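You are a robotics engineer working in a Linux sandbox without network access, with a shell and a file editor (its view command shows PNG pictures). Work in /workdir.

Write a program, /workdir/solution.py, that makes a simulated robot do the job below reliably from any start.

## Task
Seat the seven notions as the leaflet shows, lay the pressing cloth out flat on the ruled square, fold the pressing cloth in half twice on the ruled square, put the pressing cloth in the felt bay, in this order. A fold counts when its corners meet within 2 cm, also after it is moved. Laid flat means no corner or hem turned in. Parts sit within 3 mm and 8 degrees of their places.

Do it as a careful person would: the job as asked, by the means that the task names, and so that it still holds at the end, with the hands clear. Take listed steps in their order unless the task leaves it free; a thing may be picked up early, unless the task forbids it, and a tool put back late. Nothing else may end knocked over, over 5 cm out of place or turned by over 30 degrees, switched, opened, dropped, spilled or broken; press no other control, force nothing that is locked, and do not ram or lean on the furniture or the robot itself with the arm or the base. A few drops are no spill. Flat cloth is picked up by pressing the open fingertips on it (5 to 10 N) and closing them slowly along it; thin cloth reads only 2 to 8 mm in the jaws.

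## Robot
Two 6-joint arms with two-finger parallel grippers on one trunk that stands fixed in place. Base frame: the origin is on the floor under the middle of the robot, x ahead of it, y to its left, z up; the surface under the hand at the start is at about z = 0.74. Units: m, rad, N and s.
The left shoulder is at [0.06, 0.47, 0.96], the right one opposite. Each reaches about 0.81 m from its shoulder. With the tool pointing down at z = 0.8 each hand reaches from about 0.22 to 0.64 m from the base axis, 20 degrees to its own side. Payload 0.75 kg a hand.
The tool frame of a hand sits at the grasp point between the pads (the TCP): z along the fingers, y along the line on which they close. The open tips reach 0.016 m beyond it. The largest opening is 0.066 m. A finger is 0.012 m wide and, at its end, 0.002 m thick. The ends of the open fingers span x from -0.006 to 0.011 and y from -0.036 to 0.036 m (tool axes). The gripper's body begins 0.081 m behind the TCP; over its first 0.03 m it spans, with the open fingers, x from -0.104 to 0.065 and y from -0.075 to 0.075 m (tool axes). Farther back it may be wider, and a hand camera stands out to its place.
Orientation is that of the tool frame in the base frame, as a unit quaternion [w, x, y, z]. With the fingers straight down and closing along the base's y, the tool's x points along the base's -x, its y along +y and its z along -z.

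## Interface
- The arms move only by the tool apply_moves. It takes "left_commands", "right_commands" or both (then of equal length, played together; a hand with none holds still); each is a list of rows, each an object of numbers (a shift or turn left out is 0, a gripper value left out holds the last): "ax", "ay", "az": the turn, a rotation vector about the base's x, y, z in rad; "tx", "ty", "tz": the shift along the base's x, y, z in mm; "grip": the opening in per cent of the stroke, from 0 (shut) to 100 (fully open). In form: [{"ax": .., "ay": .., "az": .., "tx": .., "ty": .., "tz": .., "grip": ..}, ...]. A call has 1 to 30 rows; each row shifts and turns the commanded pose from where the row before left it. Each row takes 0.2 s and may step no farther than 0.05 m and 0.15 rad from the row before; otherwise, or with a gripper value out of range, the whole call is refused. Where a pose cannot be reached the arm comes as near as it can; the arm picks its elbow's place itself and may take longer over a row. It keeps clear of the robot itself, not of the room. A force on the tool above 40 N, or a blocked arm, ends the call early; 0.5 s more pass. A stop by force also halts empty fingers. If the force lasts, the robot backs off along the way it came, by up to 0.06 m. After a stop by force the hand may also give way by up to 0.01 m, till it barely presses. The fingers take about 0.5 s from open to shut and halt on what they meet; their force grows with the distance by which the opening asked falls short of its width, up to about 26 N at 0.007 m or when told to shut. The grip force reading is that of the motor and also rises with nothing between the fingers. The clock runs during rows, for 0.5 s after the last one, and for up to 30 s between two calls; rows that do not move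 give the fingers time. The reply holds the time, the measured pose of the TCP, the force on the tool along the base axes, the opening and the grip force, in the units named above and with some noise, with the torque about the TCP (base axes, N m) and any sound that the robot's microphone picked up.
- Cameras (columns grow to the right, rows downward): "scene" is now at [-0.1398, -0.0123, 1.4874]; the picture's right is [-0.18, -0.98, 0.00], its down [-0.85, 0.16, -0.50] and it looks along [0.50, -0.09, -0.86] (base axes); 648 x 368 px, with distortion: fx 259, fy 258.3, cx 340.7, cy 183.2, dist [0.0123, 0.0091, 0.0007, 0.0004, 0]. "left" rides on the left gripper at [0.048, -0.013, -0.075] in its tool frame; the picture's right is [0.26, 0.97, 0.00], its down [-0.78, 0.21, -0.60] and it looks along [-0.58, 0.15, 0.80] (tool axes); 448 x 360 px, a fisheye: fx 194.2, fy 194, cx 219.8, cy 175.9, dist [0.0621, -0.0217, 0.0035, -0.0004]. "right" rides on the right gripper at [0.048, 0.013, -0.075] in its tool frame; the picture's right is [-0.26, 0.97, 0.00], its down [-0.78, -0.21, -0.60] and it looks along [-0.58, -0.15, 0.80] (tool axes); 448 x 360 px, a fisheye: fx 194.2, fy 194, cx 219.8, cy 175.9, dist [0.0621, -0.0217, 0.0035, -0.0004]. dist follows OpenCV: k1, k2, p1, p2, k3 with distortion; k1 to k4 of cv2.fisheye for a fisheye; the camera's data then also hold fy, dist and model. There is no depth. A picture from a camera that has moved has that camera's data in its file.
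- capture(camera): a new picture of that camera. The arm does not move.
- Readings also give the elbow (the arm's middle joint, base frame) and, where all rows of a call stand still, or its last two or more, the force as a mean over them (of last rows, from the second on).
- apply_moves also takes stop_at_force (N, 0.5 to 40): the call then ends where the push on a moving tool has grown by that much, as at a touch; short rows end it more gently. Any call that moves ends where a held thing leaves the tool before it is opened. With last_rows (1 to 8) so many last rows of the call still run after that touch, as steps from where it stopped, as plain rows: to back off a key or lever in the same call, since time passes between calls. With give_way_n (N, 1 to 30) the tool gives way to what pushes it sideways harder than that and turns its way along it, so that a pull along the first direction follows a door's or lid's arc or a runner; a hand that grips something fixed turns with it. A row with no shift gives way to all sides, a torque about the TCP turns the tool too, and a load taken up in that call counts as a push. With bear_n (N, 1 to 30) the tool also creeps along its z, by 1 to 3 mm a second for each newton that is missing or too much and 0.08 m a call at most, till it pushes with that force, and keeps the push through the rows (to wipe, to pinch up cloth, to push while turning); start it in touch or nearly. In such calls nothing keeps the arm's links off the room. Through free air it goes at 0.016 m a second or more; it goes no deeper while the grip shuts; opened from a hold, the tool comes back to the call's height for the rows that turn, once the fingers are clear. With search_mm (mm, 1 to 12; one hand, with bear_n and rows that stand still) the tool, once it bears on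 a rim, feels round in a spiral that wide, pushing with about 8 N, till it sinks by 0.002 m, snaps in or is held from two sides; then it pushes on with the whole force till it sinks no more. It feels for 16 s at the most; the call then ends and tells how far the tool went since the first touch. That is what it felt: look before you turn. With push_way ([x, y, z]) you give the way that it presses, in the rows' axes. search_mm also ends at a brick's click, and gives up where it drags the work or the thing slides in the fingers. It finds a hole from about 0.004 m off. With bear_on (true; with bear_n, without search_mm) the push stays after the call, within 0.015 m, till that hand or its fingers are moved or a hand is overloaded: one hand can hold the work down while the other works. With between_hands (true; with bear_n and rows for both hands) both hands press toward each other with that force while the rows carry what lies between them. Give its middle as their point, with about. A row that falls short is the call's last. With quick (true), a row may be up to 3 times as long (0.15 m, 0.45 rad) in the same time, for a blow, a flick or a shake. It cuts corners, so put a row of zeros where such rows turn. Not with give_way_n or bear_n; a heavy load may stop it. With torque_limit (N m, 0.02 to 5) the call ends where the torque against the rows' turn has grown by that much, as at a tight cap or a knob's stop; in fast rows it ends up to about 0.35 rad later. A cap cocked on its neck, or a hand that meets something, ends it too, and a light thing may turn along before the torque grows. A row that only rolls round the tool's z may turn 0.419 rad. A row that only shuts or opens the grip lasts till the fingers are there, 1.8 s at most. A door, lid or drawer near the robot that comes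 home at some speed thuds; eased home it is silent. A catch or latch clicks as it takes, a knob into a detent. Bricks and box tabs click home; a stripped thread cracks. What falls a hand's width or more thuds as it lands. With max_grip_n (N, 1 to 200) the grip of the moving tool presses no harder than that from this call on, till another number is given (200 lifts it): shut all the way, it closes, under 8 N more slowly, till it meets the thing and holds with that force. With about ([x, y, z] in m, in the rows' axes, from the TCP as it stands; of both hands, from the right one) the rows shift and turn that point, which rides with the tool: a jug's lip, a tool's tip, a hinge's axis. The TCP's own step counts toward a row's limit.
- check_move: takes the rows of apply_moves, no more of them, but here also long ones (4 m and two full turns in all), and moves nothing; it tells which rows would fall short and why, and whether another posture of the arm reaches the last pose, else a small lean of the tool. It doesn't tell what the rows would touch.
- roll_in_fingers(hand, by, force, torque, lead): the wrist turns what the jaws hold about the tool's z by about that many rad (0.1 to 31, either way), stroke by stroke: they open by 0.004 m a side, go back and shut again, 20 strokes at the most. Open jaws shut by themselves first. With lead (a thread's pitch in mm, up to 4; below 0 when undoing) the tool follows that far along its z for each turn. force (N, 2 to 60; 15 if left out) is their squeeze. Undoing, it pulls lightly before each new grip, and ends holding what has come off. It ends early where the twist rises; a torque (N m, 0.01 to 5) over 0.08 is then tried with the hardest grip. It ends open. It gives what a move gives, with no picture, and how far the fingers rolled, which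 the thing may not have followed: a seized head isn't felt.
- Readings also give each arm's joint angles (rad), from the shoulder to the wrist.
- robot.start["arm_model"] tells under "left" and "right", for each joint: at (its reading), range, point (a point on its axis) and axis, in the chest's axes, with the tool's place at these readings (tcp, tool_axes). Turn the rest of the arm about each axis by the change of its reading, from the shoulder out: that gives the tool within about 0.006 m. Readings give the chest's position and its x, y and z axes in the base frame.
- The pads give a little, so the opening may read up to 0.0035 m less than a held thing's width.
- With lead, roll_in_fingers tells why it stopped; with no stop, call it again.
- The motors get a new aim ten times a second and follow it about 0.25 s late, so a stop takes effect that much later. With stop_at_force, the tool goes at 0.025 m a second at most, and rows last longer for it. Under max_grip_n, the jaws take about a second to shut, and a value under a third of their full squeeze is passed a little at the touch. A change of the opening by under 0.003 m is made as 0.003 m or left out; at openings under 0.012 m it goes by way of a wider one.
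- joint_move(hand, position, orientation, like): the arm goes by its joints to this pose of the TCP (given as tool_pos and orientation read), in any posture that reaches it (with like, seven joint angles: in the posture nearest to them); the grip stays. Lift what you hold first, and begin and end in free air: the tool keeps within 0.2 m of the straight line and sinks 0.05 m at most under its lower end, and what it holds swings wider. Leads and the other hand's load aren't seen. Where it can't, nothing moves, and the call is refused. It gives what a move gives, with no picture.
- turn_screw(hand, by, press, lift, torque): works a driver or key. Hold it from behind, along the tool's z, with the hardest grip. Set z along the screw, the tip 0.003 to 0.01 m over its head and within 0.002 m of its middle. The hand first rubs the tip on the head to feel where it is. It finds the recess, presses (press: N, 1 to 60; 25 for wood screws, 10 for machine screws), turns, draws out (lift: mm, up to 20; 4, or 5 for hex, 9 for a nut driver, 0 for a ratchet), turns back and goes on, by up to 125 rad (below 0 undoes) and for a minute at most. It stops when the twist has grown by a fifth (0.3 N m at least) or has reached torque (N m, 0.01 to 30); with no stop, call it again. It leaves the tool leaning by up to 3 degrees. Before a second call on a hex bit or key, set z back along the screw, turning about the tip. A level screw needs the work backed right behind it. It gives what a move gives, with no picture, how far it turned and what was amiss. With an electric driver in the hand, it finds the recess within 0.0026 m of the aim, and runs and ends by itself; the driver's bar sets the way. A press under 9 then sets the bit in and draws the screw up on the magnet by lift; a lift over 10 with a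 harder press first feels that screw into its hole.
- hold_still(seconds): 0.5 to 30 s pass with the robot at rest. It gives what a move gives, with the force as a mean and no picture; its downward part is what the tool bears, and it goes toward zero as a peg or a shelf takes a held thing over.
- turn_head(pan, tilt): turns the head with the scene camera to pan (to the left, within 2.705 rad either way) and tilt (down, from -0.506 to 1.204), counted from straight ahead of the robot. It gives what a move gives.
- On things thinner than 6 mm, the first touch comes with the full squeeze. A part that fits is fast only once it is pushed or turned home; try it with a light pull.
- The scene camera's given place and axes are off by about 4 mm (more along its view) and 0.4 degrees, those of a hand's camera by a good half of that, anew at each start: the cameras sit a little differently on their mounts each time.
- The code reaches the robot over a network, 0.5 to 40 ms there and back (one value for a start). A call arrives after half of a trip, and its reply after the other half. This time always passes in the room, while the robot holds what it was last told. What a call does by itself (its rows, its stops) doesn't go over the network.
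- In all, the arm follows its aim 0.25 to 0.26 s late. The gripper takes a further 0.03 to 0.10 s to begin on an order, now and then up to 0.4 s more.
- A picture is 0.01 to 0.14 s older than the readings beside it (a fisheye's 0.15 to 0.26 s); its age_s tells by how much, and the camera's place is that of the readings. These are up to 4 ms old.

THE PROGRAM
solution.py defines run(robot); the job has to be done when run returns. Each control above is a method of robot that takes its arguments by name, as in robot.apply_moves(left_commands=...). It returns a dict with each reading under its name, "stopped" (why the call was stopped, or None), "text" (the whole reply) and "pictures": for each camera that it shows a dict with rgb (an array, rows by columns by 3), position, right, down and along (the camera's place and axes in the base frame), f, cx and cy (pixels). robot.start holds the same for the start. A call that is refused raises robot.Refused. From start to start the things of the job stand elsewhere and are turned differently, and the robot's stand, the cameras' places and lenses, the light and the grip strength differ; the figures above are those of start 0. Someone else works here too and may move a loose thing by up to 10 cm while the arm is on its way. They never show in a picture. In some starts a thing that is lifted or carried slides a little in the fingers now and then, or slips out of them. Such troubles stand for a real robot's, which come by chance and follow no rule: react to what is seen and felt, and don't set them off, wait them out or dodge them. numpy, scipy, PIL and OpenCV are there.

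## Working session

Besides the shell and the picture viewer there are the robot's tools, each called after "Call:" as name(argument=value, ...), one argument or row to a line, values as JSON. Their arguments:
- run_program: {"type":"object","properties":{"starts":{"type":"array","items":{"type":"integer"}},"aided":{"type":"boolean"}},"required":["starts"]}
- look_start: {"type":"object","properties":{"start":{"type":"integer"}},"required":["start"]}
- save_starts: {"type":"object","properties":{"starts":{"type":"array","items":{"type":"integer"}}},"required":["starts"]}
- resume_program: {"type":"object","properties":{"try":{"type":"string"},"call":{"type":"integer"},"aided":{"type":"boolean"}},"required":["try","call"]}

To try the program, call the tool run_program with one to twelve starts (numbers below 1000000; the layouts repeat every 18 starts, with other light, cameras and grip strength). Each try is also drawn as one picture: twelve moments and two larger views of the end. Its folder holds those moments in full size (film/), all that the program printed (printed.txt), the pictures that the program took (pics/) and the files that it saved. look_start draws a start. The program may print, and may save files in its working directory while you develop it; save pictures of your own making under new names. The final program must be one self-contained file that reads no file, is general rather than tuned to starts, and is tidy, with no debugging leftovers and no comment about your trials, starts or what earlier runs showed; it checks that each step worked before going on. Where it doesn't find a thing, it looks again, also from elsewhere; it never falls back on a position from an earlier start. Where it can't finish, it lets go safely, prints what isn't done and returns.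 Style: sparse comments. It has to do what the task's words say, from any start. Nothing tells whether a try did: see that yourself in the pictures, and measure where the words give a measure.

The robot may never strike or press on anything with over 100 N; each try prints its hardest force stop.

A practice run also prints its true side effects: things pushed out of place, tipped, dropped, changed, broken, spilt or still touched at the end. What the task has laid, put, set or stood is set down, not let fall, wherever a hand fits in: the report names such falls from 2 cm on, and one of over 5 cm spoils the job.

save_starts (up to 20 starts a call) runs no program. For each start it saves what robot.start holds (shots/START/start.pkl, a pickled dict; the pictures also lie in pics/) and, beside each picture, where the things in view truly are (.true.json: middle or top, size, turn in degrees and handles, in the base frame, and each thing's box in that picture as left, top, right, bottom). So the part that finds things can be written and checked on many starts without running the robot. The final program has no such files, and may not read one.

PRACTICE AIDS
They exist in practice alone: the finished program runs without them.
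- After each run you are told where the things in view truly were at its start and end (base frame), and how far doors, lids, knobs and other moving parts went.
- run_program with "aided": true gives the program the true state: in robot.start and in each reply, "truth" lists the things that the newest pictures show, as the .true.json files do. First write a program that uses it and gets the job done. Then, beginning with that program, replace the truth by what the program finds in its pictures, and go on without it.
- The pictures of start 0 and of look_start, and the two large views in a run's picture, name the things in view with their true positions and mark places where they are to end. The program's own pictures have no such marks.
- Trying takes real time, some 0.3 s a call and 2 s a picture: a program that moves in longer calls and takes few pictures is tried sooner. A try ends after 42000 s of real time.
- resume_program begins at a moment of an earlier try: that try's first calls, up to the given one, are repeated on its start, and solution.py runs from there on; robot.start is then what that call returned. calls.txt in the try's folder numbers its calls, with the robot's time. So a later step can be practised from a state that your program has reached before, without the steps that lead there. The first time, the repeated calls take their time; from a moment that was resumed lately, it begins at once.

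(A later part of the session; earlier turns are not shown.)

View /workdir/view/a.png

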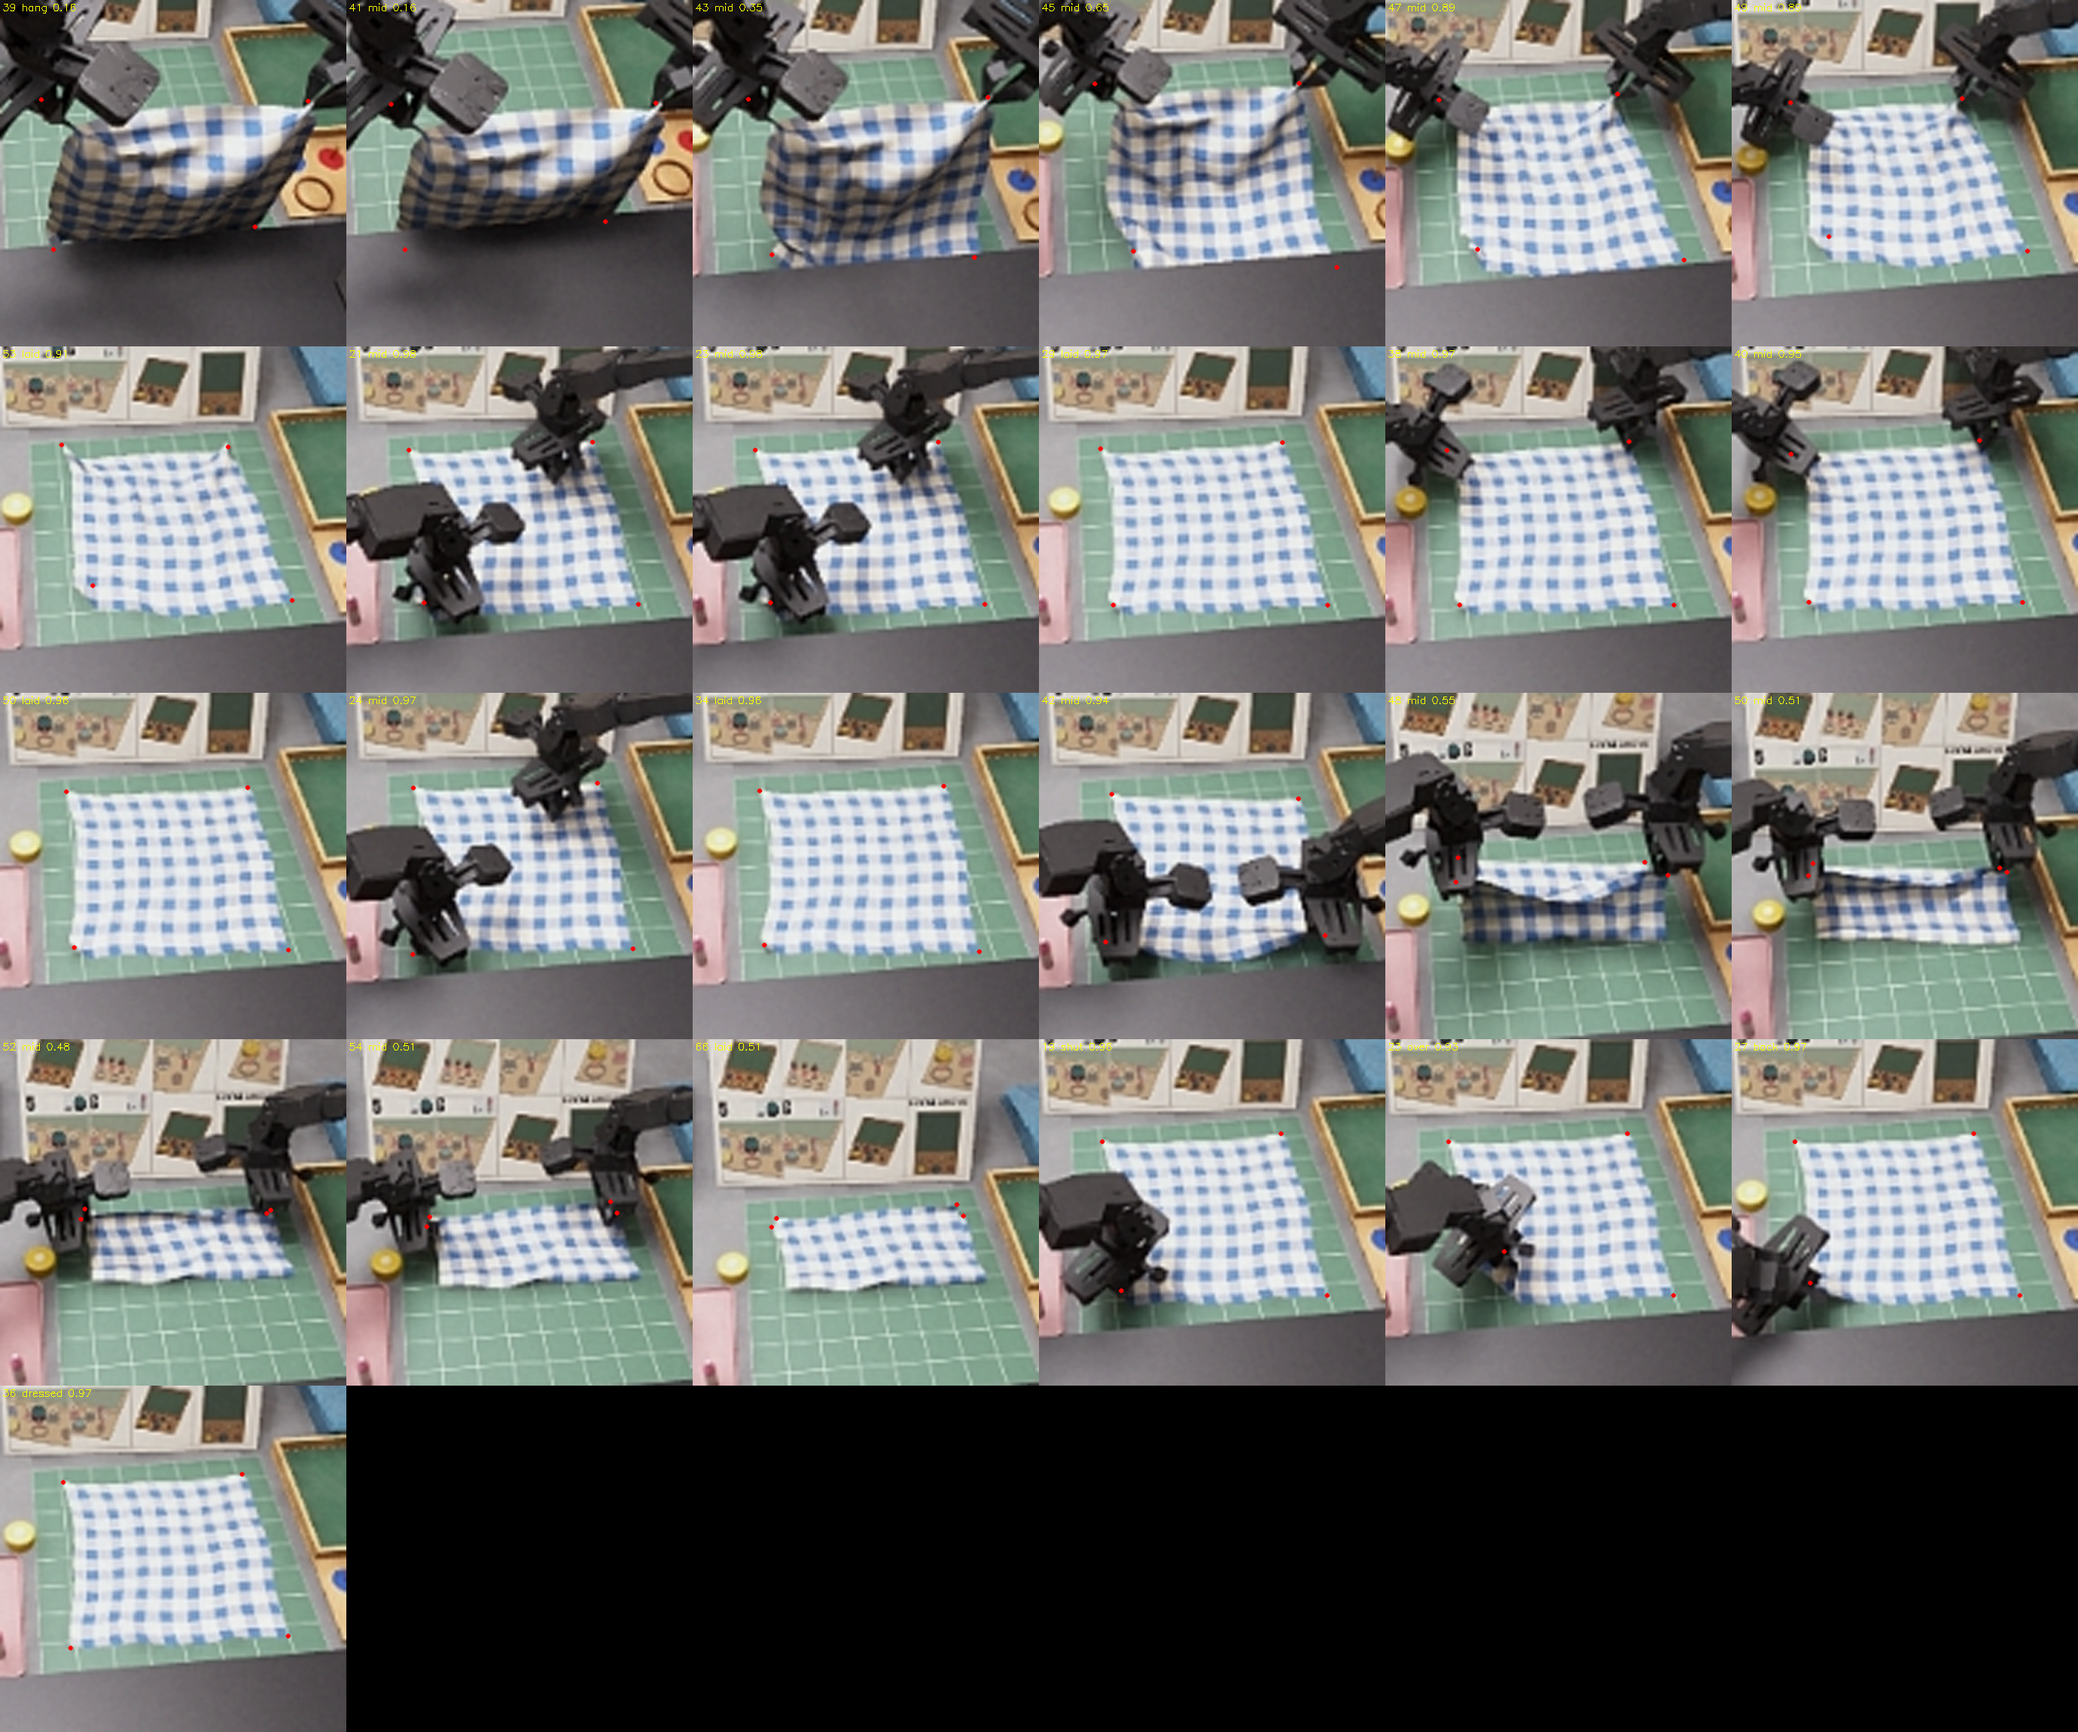

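```bash
cd /workdir; ls; wc -l src/*.py; cat src/a_geometry.py
```

```text
all.sh
bak_src_087
both.sh
build.py
common.py
cs.py
cu.py
dev.py
devhook.py
e.py
e1.py
e10.py
e11.py
e12.py
e13.py
e14.py
e15.py
e16.py
e17.py
e18.py
e19.py
e2.py
e20.py
e21.py
e22.py
e23.py
e24.py
e25.py
e26.py
e27.py
e28.py
e29.py
e3.py
e30.py
e31.py
e32.py
e33.py
e34.py
e35.py
e36.py
e37.py
e38.py
e39.py
e4.py
e40.py
e41.py
e42.py
e43.py
e44.py
e45.py
e46.py
e47.py
e48.py
e49.py
e5.py
e50.py
e51.py
e52.py
e53.py
e54.py
e55.py
e56.py
e57.py
e58.py
e59.py
e6.py
e60.py
e61.py
e7.py
e8.py
e9.py
ep.py
fs.py
geo.py
hf.py
hv.py
hw.py
hz.py
kin.py
matfit.py
mont.py
nv.py
old
p.sh
pics
plot.py
pnp0.pkl
pnp5.pkl
runs
sh.py
sheet.py
shots
solution.py
src
start0
t1.py
t_cloth.py
t_det.py
t_det2.py
t_det3.py
t_finger.py
t_hand.py
t_hold.py
t_hold2.py
t_lim.py
t_pin.py
t_prof.py
t_prof2.py
t_prof3.py
t_roll.py
t_spot.py
t_spot2.py
t_tab.py
t_tab2.py
t_thim.py
t_thim2.py
t_tray.py
t_tray2.py
t_tray3.py
t_z.py
tv.py
v2.sh
v3.sh
v4.sh
view
x.sh
zs.py
  269 src/a_geometry.py
  281 src/b_robot.py
  144 src/c_mat.py
  159 src/d_cloth_sight.py
  126 src/e_tray_sight.py
  144 src/f_notion_sight.py
  387 src/f_notions.py
  259 src/g_cloth.py
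   74 src/h_fold.py
 1843 total
"""Seats the notions in the fitting tray, then spreads, folds and stows the pressing cloth."""
import copy
import itertools

import cv2
import numpy as np
from scipy import ndimage, optimize
from scipy.spatial.transform import Rotation

TABLE = 0.74
UP = np.array([0.0, 0.0, 1.0])
DOWN = np.diag([-1.0, 1.0, -1.0])


class Failed(Exception):
    pass


def unit(v):
    v = np.asarray(v, float)
    return v / (np.linalg.norm(v, axis=-1, keepdims=True) + 1e-12)


def length(v):
    return np.linalg.norm(v, axis=-1)


def turn(rotvec):
    return cv2.Rodrigues(np.asarray(rotvec, float))[0]


def turn_between(a, b):
    return Rotation.from_matrix(b @ a.T).as_rotvec()


def heading(angle):
    return np.stack([np.cos(angle), np.sin(angle), np.zeros_like(angle)], -1)


def bearing(v):
    return np.arctan2(v[1], v[0])


def wrap(angle, period=2 * np.pi):
    return (angle + period / 2) % period - period / 2


def at_height(p, z):
    return np.array([p[0], p[1], z])


class Pose:
    def __init__(self, p, R):
        self.p, self.R = np.array(p, float), np.array(R, float)

    def __call__(self, local):
        return np.asarray(local, float) @ self.R.T + self.p

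    def local(self, world):
        return (np.asarray(world, float) - self.p) @ self.R

    def __mul__(self, other):
        return Pose(self(other.p), self.R @ other.R)

    def inverse(self):
        return Pose(-self.p @ self.R, self.R.T)

    def nudged(self, twist):
        return Pose(self.p + twist[:3], turn(twist[3:]) @ self.R)

    def shifted(self, shift):
        return Pose(self.p + shift, self.R)

    def twist_to(self, other):
        return np.r_[other.p - self.p, turn_between(self.R, other.R)]


def flat_pose(x, y, yaw, z=TABLE):
    return Pose([x, y, z], turn(UP * yaw))


class Solid:
    """A block whose upright edges are rounded, up to being a cylinder."""

    def __init__(self, pose, low, high, rounding=0.0):
        self.pose = pose * Pose(np.add(low, high) / 2, np.eye(3))
        self.half, self.rounding = np.subtract(high, low) / 2, rounding

    def gap(self, points):
        def outside(d):
            return length(np.maximum(d, 0)) + np.minimum(d.max(-1), 0)

        d = np.abs(self.pose.local(points)) - self.half
        return outside(np.stack([outside(d[..., :2] + self.rounding) - self.rounding, d[..., 2]], -1)).min()


def post(foot, radius, height):
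    return Solid(Pose(foot, np.eye(3)), [-radius, -radius, -0.05], [radius, radius, height], radius)


def lattice(*axes):
    return np.array(list(itertools.product(*axes)), float)


class View:
    """One picture with its lens and the camera's pose."""

    def __init__(self, picture, gains=1.0):
        self.rgb = (np.asarray(picture["rgb"])[..., :3] * gains).astype(np.float32)
        u, _, v = np.linalg.svd(np.array([picture["right"], picture["down"], picture["along"]], float).T)
        self.pose = Pose(picture["position"], u @ v)
        self.focal = np.array([picture["f"], picture["fy"]], float)
        self.centre = np.array([picture["cx"], picture["cy"]], float)
        self.dist = np.array(picture["dist"], float)
        self.fisheye = picture["model"] == "fisheye"

    def placed(self, pose):
        view = copy.copy(self)
        view.pose = pose
        return view

    def pixel(self, q):
        x, y, z, k = q[..., 0], q[..., 1], q[..., 2], self.dist
        if self.fisheye:
            r = np.hypot(x, y) + 1e-12
            t = np.arctan2(r, z)
            s = t * t
            d = t * (1 + s * (k[0] + s * (k[1] + s * (k[2] + s * k[3])))) / r
            u, v = x * d, y * d
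        else:
            z = np.maximum(z, 0.02)
            x, y = x / z, y / z
            s = x * x + y * y
            d = 1 + s * (k[0] + s * (k[1] + s * k[4]))
            u = x * d + 2 * k[2] * x * y + k[3] * (s + 2 * x * x)
            v = y * d + k[2] * (s + 2 * y * y) + 2 * k[3] * x * y
        return np.stack([u, v], -1) * self.focal + self.centre

    def project(self, points):
        return self.pixel(self.pose.local(points))

    def ray(self, uv):
        m, k = (np.asarray(uv, float) - self.centre) / self.focal, self.dist
        if self.fisheye:
            d = length(m) + 1e-12
            t = d
            for _ in range(8):
                s = t * t
                t = d / (1 + s * (k[0] + s * (k[1] + s * (k[2] + s * k[3]))))
            q = np.concatenate([m * (np.sin(t) / d)[..., None], np.cos(t)[..., None]], -1)
        else:
            q = np.concatenate([m, np.ones(m.shape[:-1] + (1,))], -1)
            for _ in range(6):
                q[..., :2] -= (self.pixel(q) - uv) / self.focal
        return unit(q) @ self.pose.R.T

    def on_level(self, uv, z):
        ray = self.ray(uv)
        return self.pose.p + ray * ((z - self.pose.p[2]) / ray[..., 2])[..., None]


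def sample(image, uv):
    flat = np.asarray(uv, np.float32).reshape(-1, 2)
    width = 1024
    padded = np.zeros((-(-len(flat) // width) * width, 2), np.float32)
    padded[:len(flat)] = flat
    values = cv2.remap(image, padded.reshape(-1, width, 2), None, cv2.INTER_LINEAR)
    return values.reshape((-1,) + image.shape[2:])[:len(flat)].reshape(np.shape(uv)[:-1] + image.shape[2:])


def blur(image, sigma):
    return cv2.GaussianBlur(np.asarray(image, np.float32), (0, 0), sigma)


def disc(radius):
    return cv2.getStructuringElement(cv2.MORPH_ELLIPSE, (2 * radius + 1, 2 * radius + 1))


class Plan:
    """A level raster seen from above: rows run along x, columns along y."""

    def __init__(self, xs, ys, cell, z=TABLE):
        self.origin, self.cell, self.z = np.array([xs[0], ys[0]]), cell, z
        x, y = np.meshgrid(np.arange(xs[0], xs[1], cell), np.arange(ys[0], ys[1], cell), indexing="ij")
        self.points = np.stack([x, y, np.full_like(x, z)], -1)

    def draw(self, view, image=None):
        return sample(view.rgb if image is None else image, view.project(self.points))

    def index(self, points):
        return ((np.asarray(points)[..., :2] - self.origin) / self.cell)[..., ::-1]

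    def point(self, index):
        xy = np.asarray(index, float)[..., ::-1] * self.cell + self.origin
        return np.concatenate([xy, np.full(xy.shape[:-1] + (1,), self.z)], -1)


def segment(a, b, count):
    a, b = np.array(a, float), np.array(b, float)
    points = a + (b - a) * ((np.arange(count) + 0.5) / count)[:, None]
    return points, np.tile(unit(b - a), (count, 1))


def circle(centre, radius, count):
    angles = (np.arange(count) + 0.5) * 2 * np.pi / count
    return np.array(centre, float) + radius * heading(angles), heading(angles + np.pi / 2)


def joined(curves):
    return tuple(np.concatenate(part) for part in zip(*curves))


class Fit:
    """Moves a model's curves onto the peaks of a response that is searched across them.

    curves(x) gives pixels and pixels a little farther along; response(uv) rates profiles,
    which run to the right of the curves as the picture shows them.
    """

    def __init__(self, curves, response, spread, spans, start=None, least=0.04, noise=0.3):
        prior = np.diag(1 / np.square(spread))
        self.x = np.zeros(len(spread)) if start is None else np.array(start, float)
        self.info = prior * 0
        for span in spans:
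            uv, ahead = curves(self.x)
            normal = unit(ahead - uv)[:, ::-1] * [-1, 1]
            steps = np.arange(-span - 3, span + 3.01, 0.5)
            offset, self.strength = self.peaks(response(uv[:, None] + normal[:, None] * steps[:, None]), steps, span)
            found = self.strength > least
            aim = (uv * normal).sum(1) + offset
            for _ in range(3):
                miss = (curves(self.x)[0] * normal).sum(1) - aim
                slope = np.stack([((curves(self.x + 1e-5 * e)[0] * normal).sum(1) - aim - miss) / 1e-5
                                  for e in np.eye(len(spread))], 1)
                weight = found / (1 + (miss / max(0.5, span / 4)) ** 2) ** (1 if span > 3 else 2) / noise ** 2
                self.info = slope.T @ (slope * weight[:, None])
                self.x = self.x - np.linalg.solve(self.info + prior, slope.T @ (weight * miss) + prior @ self.x)
        self.miss = np.where(found, (curves(self.x)[0] * normal).sum(1) - aim, np.inf)
        self.good = np.abs(self.miss) < 0.8
        self.sigma = np.sqrt(np.diag(np.linalg.inv(self.info + prior)))

    @staticmethod
    def peaks(profiles, steps, span):
        left, mid, right, steps = profiles[:, :-2], profiles[:, 1:-1], profiles[:, 2:], steps[1:-1]
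        rating = np.where((mid >= left) & (mid >= right) & (np.abs(steps) <= span), mid, 0)
        best = (np.arange(len(mid)), np.argmax(rating * np.exp(-0.5 * (steps / span) ** 2), 1))
        bend = np.minimum(left[best] - 2 * mid[best] + right[best], -1e-9)
        return steps[best[1]] + np.clip(0.25 * (left[best] - right[best]) / bend, -0.5, 0.5), rating[best]


def rise(profiles):
    return 4 * ndimage.gaussian_filter1d(profiles, 2.0, axis=1, order=1, mode="nearest")


def descend(misses, x, step=0.1, rounds=8):
    """Damped least squares over unknowns of about unit size."""
    miss, damping = misses(x), 0.01
    for _ in range(rounds):
        slope = np.stack([(misses(x + step * e) - miss) / step for e in np.eye(len(x))], 1)
        for _ in range(4):
            trial = x - np.linalg.solve(slope.T @ slope + damping * np.eye(len(x)), slope.T @ miss)
            after = misses(trial)
            if after @ after < miss @ miss:
                x, miss, damping = trial, after, damping / 3
                break
            damping *= 6
        else:
            break
    return x, miss @ miss
```

```bash
cd /workdir; cat src/b_robot.py
```

```text
JOINTS = [0, 1, 3, 4, 5, 6]
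PLAY = np.array([5.0, 10.0, 9.0, 1.0, 2.0, 2.0]) * 1e-3
STIFFNESS = np.array([60.0, 220.0, 250.0, 25.0, 25.0, 10.0])
# Joint zeros, sag of shoulder and elbow, tool offset, base offset and base yaw.
ARM_SPREAD = np.r_[np.radians([1.5, 1, 1, 4, 3, 3]), 0.01, 0.02, [0.001] * 3, [0.006] * 3, 0.006, 0.006, 0.002, 0.006]
DRAG = 0.45
PAD = np.array([0.003, 0.0, 0.0])
TIP = 0.016
OPENING = 0.066
REACH = 0.575
FINGER_OUTLINE = np.array([[-0.0115, 0.0356, -0.0141], [-0.0009, 0.0326, 0.0153],
                           [0.0089, 0.0329, 0.016], [0.0119, 0.0438, -0.0027]])
BODY = np.array([[[-0.04, -0.075, -0.12], [0.04, 0.075, -0.081]], [[-0.04, -0.04, -0.23], [0.062, 0.04, -0.065]],
                 [[-0.107, -0.035, -0.18], [0, 0.035, -0.095]]])
PLATFORM = Solid(flat_pose(0, 0, 0), [-0.5, -0.8, -0.2], [0.172, 0.8, 0.095])


def finger_points(width, side):
    back, across, outer = lattice(np.r_[0:0.04:0.004, 0.04:0.1:0.01], [0, 0.5, 1], [0, 0.5, 1]).T
    return np.c_[(0.006 + 0.15 * back) * across - (0.004 + 0.36 * back) * (1 - across),
                 side * (width / 2 + outer * np.minimum(0.002 + 0.48 * back, 0.042)), TIP - back]


def hand_points(width):
    """Points on the fingers and on the gripper's body, in the frame of the pads."""
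    body = [lattice(*(np.linspace(a, b, n) for a, b, n in zip(*box, (7, 7, 3)))) for box in BODY]
    return np.concatenate([finger_points(width, side) for side in (1, -1)] + body)


def hand_solids(pose):
    return [Solid(pose, *box) for box in BODY]


def clearance(pose, width, solids):
    points = pose(hand_points(width))
    return min(solid.gap(points) for solid in solids)


def tool_axes(yaw, lean=(0.0, 0.0)):
    """Fingers down with the camera looking toward yaw, then leaning so that they point along lean."""
    return turn([lean[1], -lean[0], 0.0]) @ turn(UP * yaw) @ DOWN


def yaw_and_lean(R):
    angle = np.arccos(np.clip(-R[2, 2], -1, 1))
    lean = unit(R[:2, 2]) * angle
    return bearing(-(turn([-lean[1], lean[0], 0.0]) @ R)[:, 0]), lean


class Arm:
    """An arm whose true pose is learnt from its camera; poses are those of the middle of its pads."""

    def __init__(self, name, start):
        model, chest = start["arm_model"][name], np.array(start["chest position"])
        self.name, self.side = name, 1 if name == "left" else -1
        self.zero = np.array(model["at"])[JOINTS]
        self.limits = np.array(model["range"])[JOINTS]
        self.pivots = np.array(model["point"])[JOINTS] + chest
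        self.axes = unit(np.array(model["axis"])[JOINTS])
        u, _, v = np.linalg.svd(np.array(model["tool_axes"]).T)
        self.rest = Pose(np.array(model["tcp"]) + chest, u @ v)
        self.shoulder = self.pivots[1]
        self.errors, self.doubt = np.zeros(len(ARM_SPREAD)), np.diag(ARM_SPREAD ** 2)
        self.mount_error = np.zeros(3)
        self.slack, self.strain = np.zeros(6), np.zeros(6)
        self.read(start)

    def read(self, reply):
        w, x, y, z = reply[self.name + "_orientation"]
        self.reading = Pose(reply[self.name + "_tool_pos"], Rotation.from_quat([x, y, z, w]).as_matrix())
        angles = np.array(reply[self.name + "_joint angles"])[JOINTS]
        self.q = self.solve(self.reading, angles, lambda q: self.nominal(q)[0])
        self.pose = self.true(self.q)
        self.width = reply[self.name + "_grip_width"]
        self.force = np.array(reply[self.name + "_force"])

    def nominal(self, q):
        R, t, axes, pivots = np.eye(3), np.zeros(3), [], []
        for axis, pivot, angle in zip(self.axes, self.pivots, q - self.zero):
            axes.append(R @ axis)
            pivots.append(R @ pivot + t)
            R = R @ turn(axis * angle)
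            t = pivots[-1] - R @ pivot
        pose = Pose(t, R) * self.rest
        return pose, np.vstack([np.cross(axes, pose.p - np.array(pivots)).T, np.array(axes).T])

    def true(self, q, errors=None):
        e = self.errors if errors is None else errors
        bent = q + e[:6]
        bent[1:3] += e[6:8] * self.nominal(q)[1][2, 1:3]
        return Pose(e[14:17], turn(UP * e[17])) * self.nominal(bent)[0] * Pose(e[8:11] + PAD, turn(e[11:14]))

    def solve(self, goal, q, forward=None):
        forward = forward or self.true
        for _ in range(12):
            miss = forward(q).twist_to(goal)
            if length(miss) < 2e-5:
                break
            J = self.nominal(q)[1]
            q = q + np.clip(np.linalg.solve(J.T @ J + 1e-5 * np.eye(6), J.T @ miss), -0.4, 0.4)
        return q

    def learn(self, twist, info):
        slope = np.stack([self.pose.twist_to(self.true(self.q, self.errors + 1e-5 * e)) / 1e-5
                          for e in np.eye(len(self.errors))], 1)
        info = info @ np.linalg.inv(np.eye(6) + np.diag([0.0005 ** 2] * 3 + [0.002 ** 2] * 3) @ info)
        self.doubt = np.linalg.inv(np.linalg.inv(self.doubt) + slope.T @ info @ slope)
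        self.errors = self.errors + self.doubt @ slope.T @ info @ twist
        self.doubt += np.diag((ARM_SPREAD / 50) ** 2)
        self.pose = self.true(self.q)

    def outward(self, p):
        return bearing(np.asarray(p)[:2] - self.shoulder[:2])

    def lean_to_reach(self, p, limit=REACH):
        """The least outward lean with which the pads get to p."""
        way = heading(self.outward(p))
        for angle in np.radians(np.arange(0, 90, 1.0)):
            if length(p - 0.2 * (way * np.sin(angle) - UP * np.cos(angle)) - self.shoulder) < limit:
                break
        return way[:2] * angle

    def over(self, p, yaw=None):
        p = np.array(p, float)
        return Pose(p, tool_axes(self.outward(p) if yaw is None else yaw, self.lean_to_reach(p)))

    def reaches(self, pose, limit=REACH + 0.008):
        return length(pose([0, 0, -0.2]) - self.shoulder) < limit

    def between(self, a, b, part):
        (yaw_a, lean_a), (yaw_b, lean_b) = yaw_and_lean(a.R), yaw_and_lean(b.R)
        yaw_a, yaw_b = (self.outward(p) + wrap(yaw - self.outward(p)) for p, yaw in ((a.p, yaw_a), (b.p, yaw_b)))
        return Pose(a.p + (b.p - a.p) * part, tool_axes(yaw_a + (yaw_b - yaw_a) * part, lean_a + (lean_b - lean_a) * part))

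    def rows(self, poses, loads):
        """Rows through these poses that press down with these loads and allow for friction in the joints and below."""
        rows, q, slack = [], self.q, self.slack
        last = self.nominal(q + slack + self.strain)[0]
        for pose, before, load in zip(poses, poses[:1] + poses, loads):
            ahead = self.solve(pose, q)
            slack = np.clip(slack + np.clip(8 * (ahead - q), -1.2 * PLAY, 1.2 * PLAY), -PLAY, PLAY)
            J = self.nominal(ahead)[1][:3]
            way = (pose.p - before.p) * [1, 1, 0]
            self.strain = load * (DRAG * way / max(length(way), 0.002) - UP) @ J / STIFFNESS
            q, command = ahead, self.nominal(ahead + slack + self.strain)[0]
            step = last.twist_to(command)
            step /= max(1, length(step[:3]) / 0.049, length(step[3:]) / 0.148)
            last = last.nudged(step)
            rows.append(dict(zip(("tx", "ty", "tz", "ax", "ay", "az"), map(float, step * [1e3, 1e3, 1e3, 1, 1, 1]))))
        return rows, q + slack


class Rig:
    def __init__(self, robot):
        self.robot = robot
        self.left, self.right = self.arms = [Arm(name, robot.start) for name in ("left", "right")]
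        self.scene_fix = Pose(np.zeros(3), np.eye(3))
        self.gains = {camera: np.ones(3) for camera in ("scene", "left", "right")}
        self.mat = self.tray = None
        self.fixtures = []
        self.cloth_y = 0.0

    def take(self, reply):
        for arm in self.arms:
            arm.read(reply)
            if reply["stopped"]:
                arm.slack, arm.strain = np.zeros(6), np.zeros(6)
        self.reply = reply
        return not reply["stopped"] and "out of reach" not in reply["text"]

    def play(self, paths, grips=None, loads=0.0, **options):
        """Runs one pose a row for each arm; False if the call stopped or fell short."""
        count = len(next(iter(paths.values())))
        for first in range(0, count, 30):
            commands, aims = {}, {}
            for arm, poses in paths.items():
                rows, aims[arm] = arm.rows(poses[first:first + 30], np.broadcast_to(loads, count)[first:])
                if grips and arm in grips:
                    for row, width in zip(rows, np.broadcast_to(grips[arm], count)[first:]):
                        row["grip"] = float(np.clip(100 * width / OPENING, 0, 100))
                commands[arm.name + "_commands"] = rows
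            done = self.take(self.robot.apply_moves(**commands, **options))
            for arm, aim in aims.items():
                arm.slack, arm.strain = np.clip(aim - arm.q, -PLAY, PLAY) * done, arm.strain * done
            if not done:
                return False
        return True

    def move(self, routes, step=0.03, grips=None, **options):
        """Takes the arms together along lists of waypoints, easing in and out."""
        routes = {arm: [arm.pose] + (route if isinstance(route, list) else [route]) for arm, route in routes.items()}
        legs = []
        for i in range(len(next(iter(routes.values()))) - 1):
            size = 1e-4
            for arm, route in routes.items():
                swing = 4 * length(route[i].twist_to(arm.between(route[i], route[i + 1], 0.25))[3:])
                size = max(size, length(route[i + 1].p - route[i].p) / step, swing / min(0.11, 8 * step))
            legs.append(size)
        marks = np.r_[0, np.cumsum(legs)]
        speeds = np.ones(int(np.ceil(marks[-1])))
        if marks[-1] * step > 0.012 and step > 0.006:
            speeds = np.r_[0.4, speeds, 0.5, 0.2, 0.05]
        places = np.interp(np.cumsum(speeds) / speeds.sum() * marks[-1], marks, np.arange(len(marks)))
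        paths = {arm: [arm.between(route[i], route[i + 1], t - i) for t in places for i in [min(int(t), len(legs) - 1)]]
                 for arm, route in routes.items()}
        return self.play(paths, grips, **options)

    def settle(self, goals, within=0.0015, tries=4):
        for _ in range(tries):
            misses = {arm: arm.pose.twist_to(goal) for arm, goal in goals.items()}
            off = {arm: goals[arm] for arm, miss in misses.items() if length(miss[:3]) > within or length(miss[3:]) > 0.015}
            if not off:
                return True
            if not self.move(off, step=0.01):
                return False
        return False

    def go(self, arm, route, step=0.03, width=None, within=0.004):
        route = route if isinstance(route, list) else [route]
        done = self.move({arm: route}, step, None if width is None else {arm: width})
        if done:
            self.settle({arm: route[-1]}, within)
        return done

    def grip(self, widths, rows=1, **options):
        """Takes the fingers to these openings, evenly over the rows."""
        commands = {arm.name + "_commands": [{"grip": float(np.clip(100 * w / OPENING, 0, 100))}
                                             for w in np.linspace(arm.width, width, rows + 1)[1:]]
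                    for arm, width in widths.items()}
        return self.take(self.robot.apply_moves(**commands, **options))

    def let_go(self, arms, width, rows=3):
        for _ in range(3):
            self.grip({arm: width for arm in arms}, rows)
            if all(arm.width > width - 0.004 for arm in arms):
                return

    def pause(self, seconds=0.5):
        self.take(self.robot.hold_still(seconds=seconds))

    def look(self, arm):
        self.pause()
        view = View(self.robot.capture(camera=arm.name)["pictures"][arm.name], self.gains[arm.name])
        view.mount = (arm.reading.inverse() * view.pose).shifted(-PAD - arm.mount_error)
        view.opening = arm.width
        return view.placed(arm.pose * view.mount)

    def scene(self):
        view = View(self.robot.capture(camera="scene")["pictures"]["scene"], self.gains["scene"])
        return view.placed(self.scene_fix * view.pose)

    def park(self, *arms):
        routes = {}
        for arm in arms:
            rest = arm.over([0.33, arm.side * 0.5, 1.02], 0.0)
            if length(rest.p - arm.pose.p) > 0.03:
                routes[arm] = [arm.pose.shifted(UP * np.clip(0.9 - arm.pose.p[2], 0, 0.2)), rest]
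        if routes:
            self.move(routes, step=0.035)

    def make_way(self, arm):
        self.park(*(other for other in self.arms if other is not arm))


def tip_of(arm):
    return arm.pose([0, 0, TIP])


def fingers_offset(view):
    """How far the open fingers lie from where the camera's given mount puts them."""
    curves = []
    for side in (1, -1):
        corners = FINGER_OUTLINE * [1, side, 1] - PAD
        for a, b, count in zip(corners, corners[1:], (14, 6, 14)):
            ends = [a + (b - a) * 0.15, b - (b - a) * 0.15]
            curves.append(segment(*ends[::-side], count))
    points, along = joined(curves)
    view, grey = view.placed(view.mount), view.rgb.mean(-1) / 255
    fit = Fit(lambda x: (view.project(points + x), view.project(points + x + 1e-4 * along)),
              lambda uv: rise(sample(grey, uv)), [0.003] * 3, [12, 8, 4, 2], least=0.08)
    return fit.x if fit.good.mean() > 0.7 else None
```

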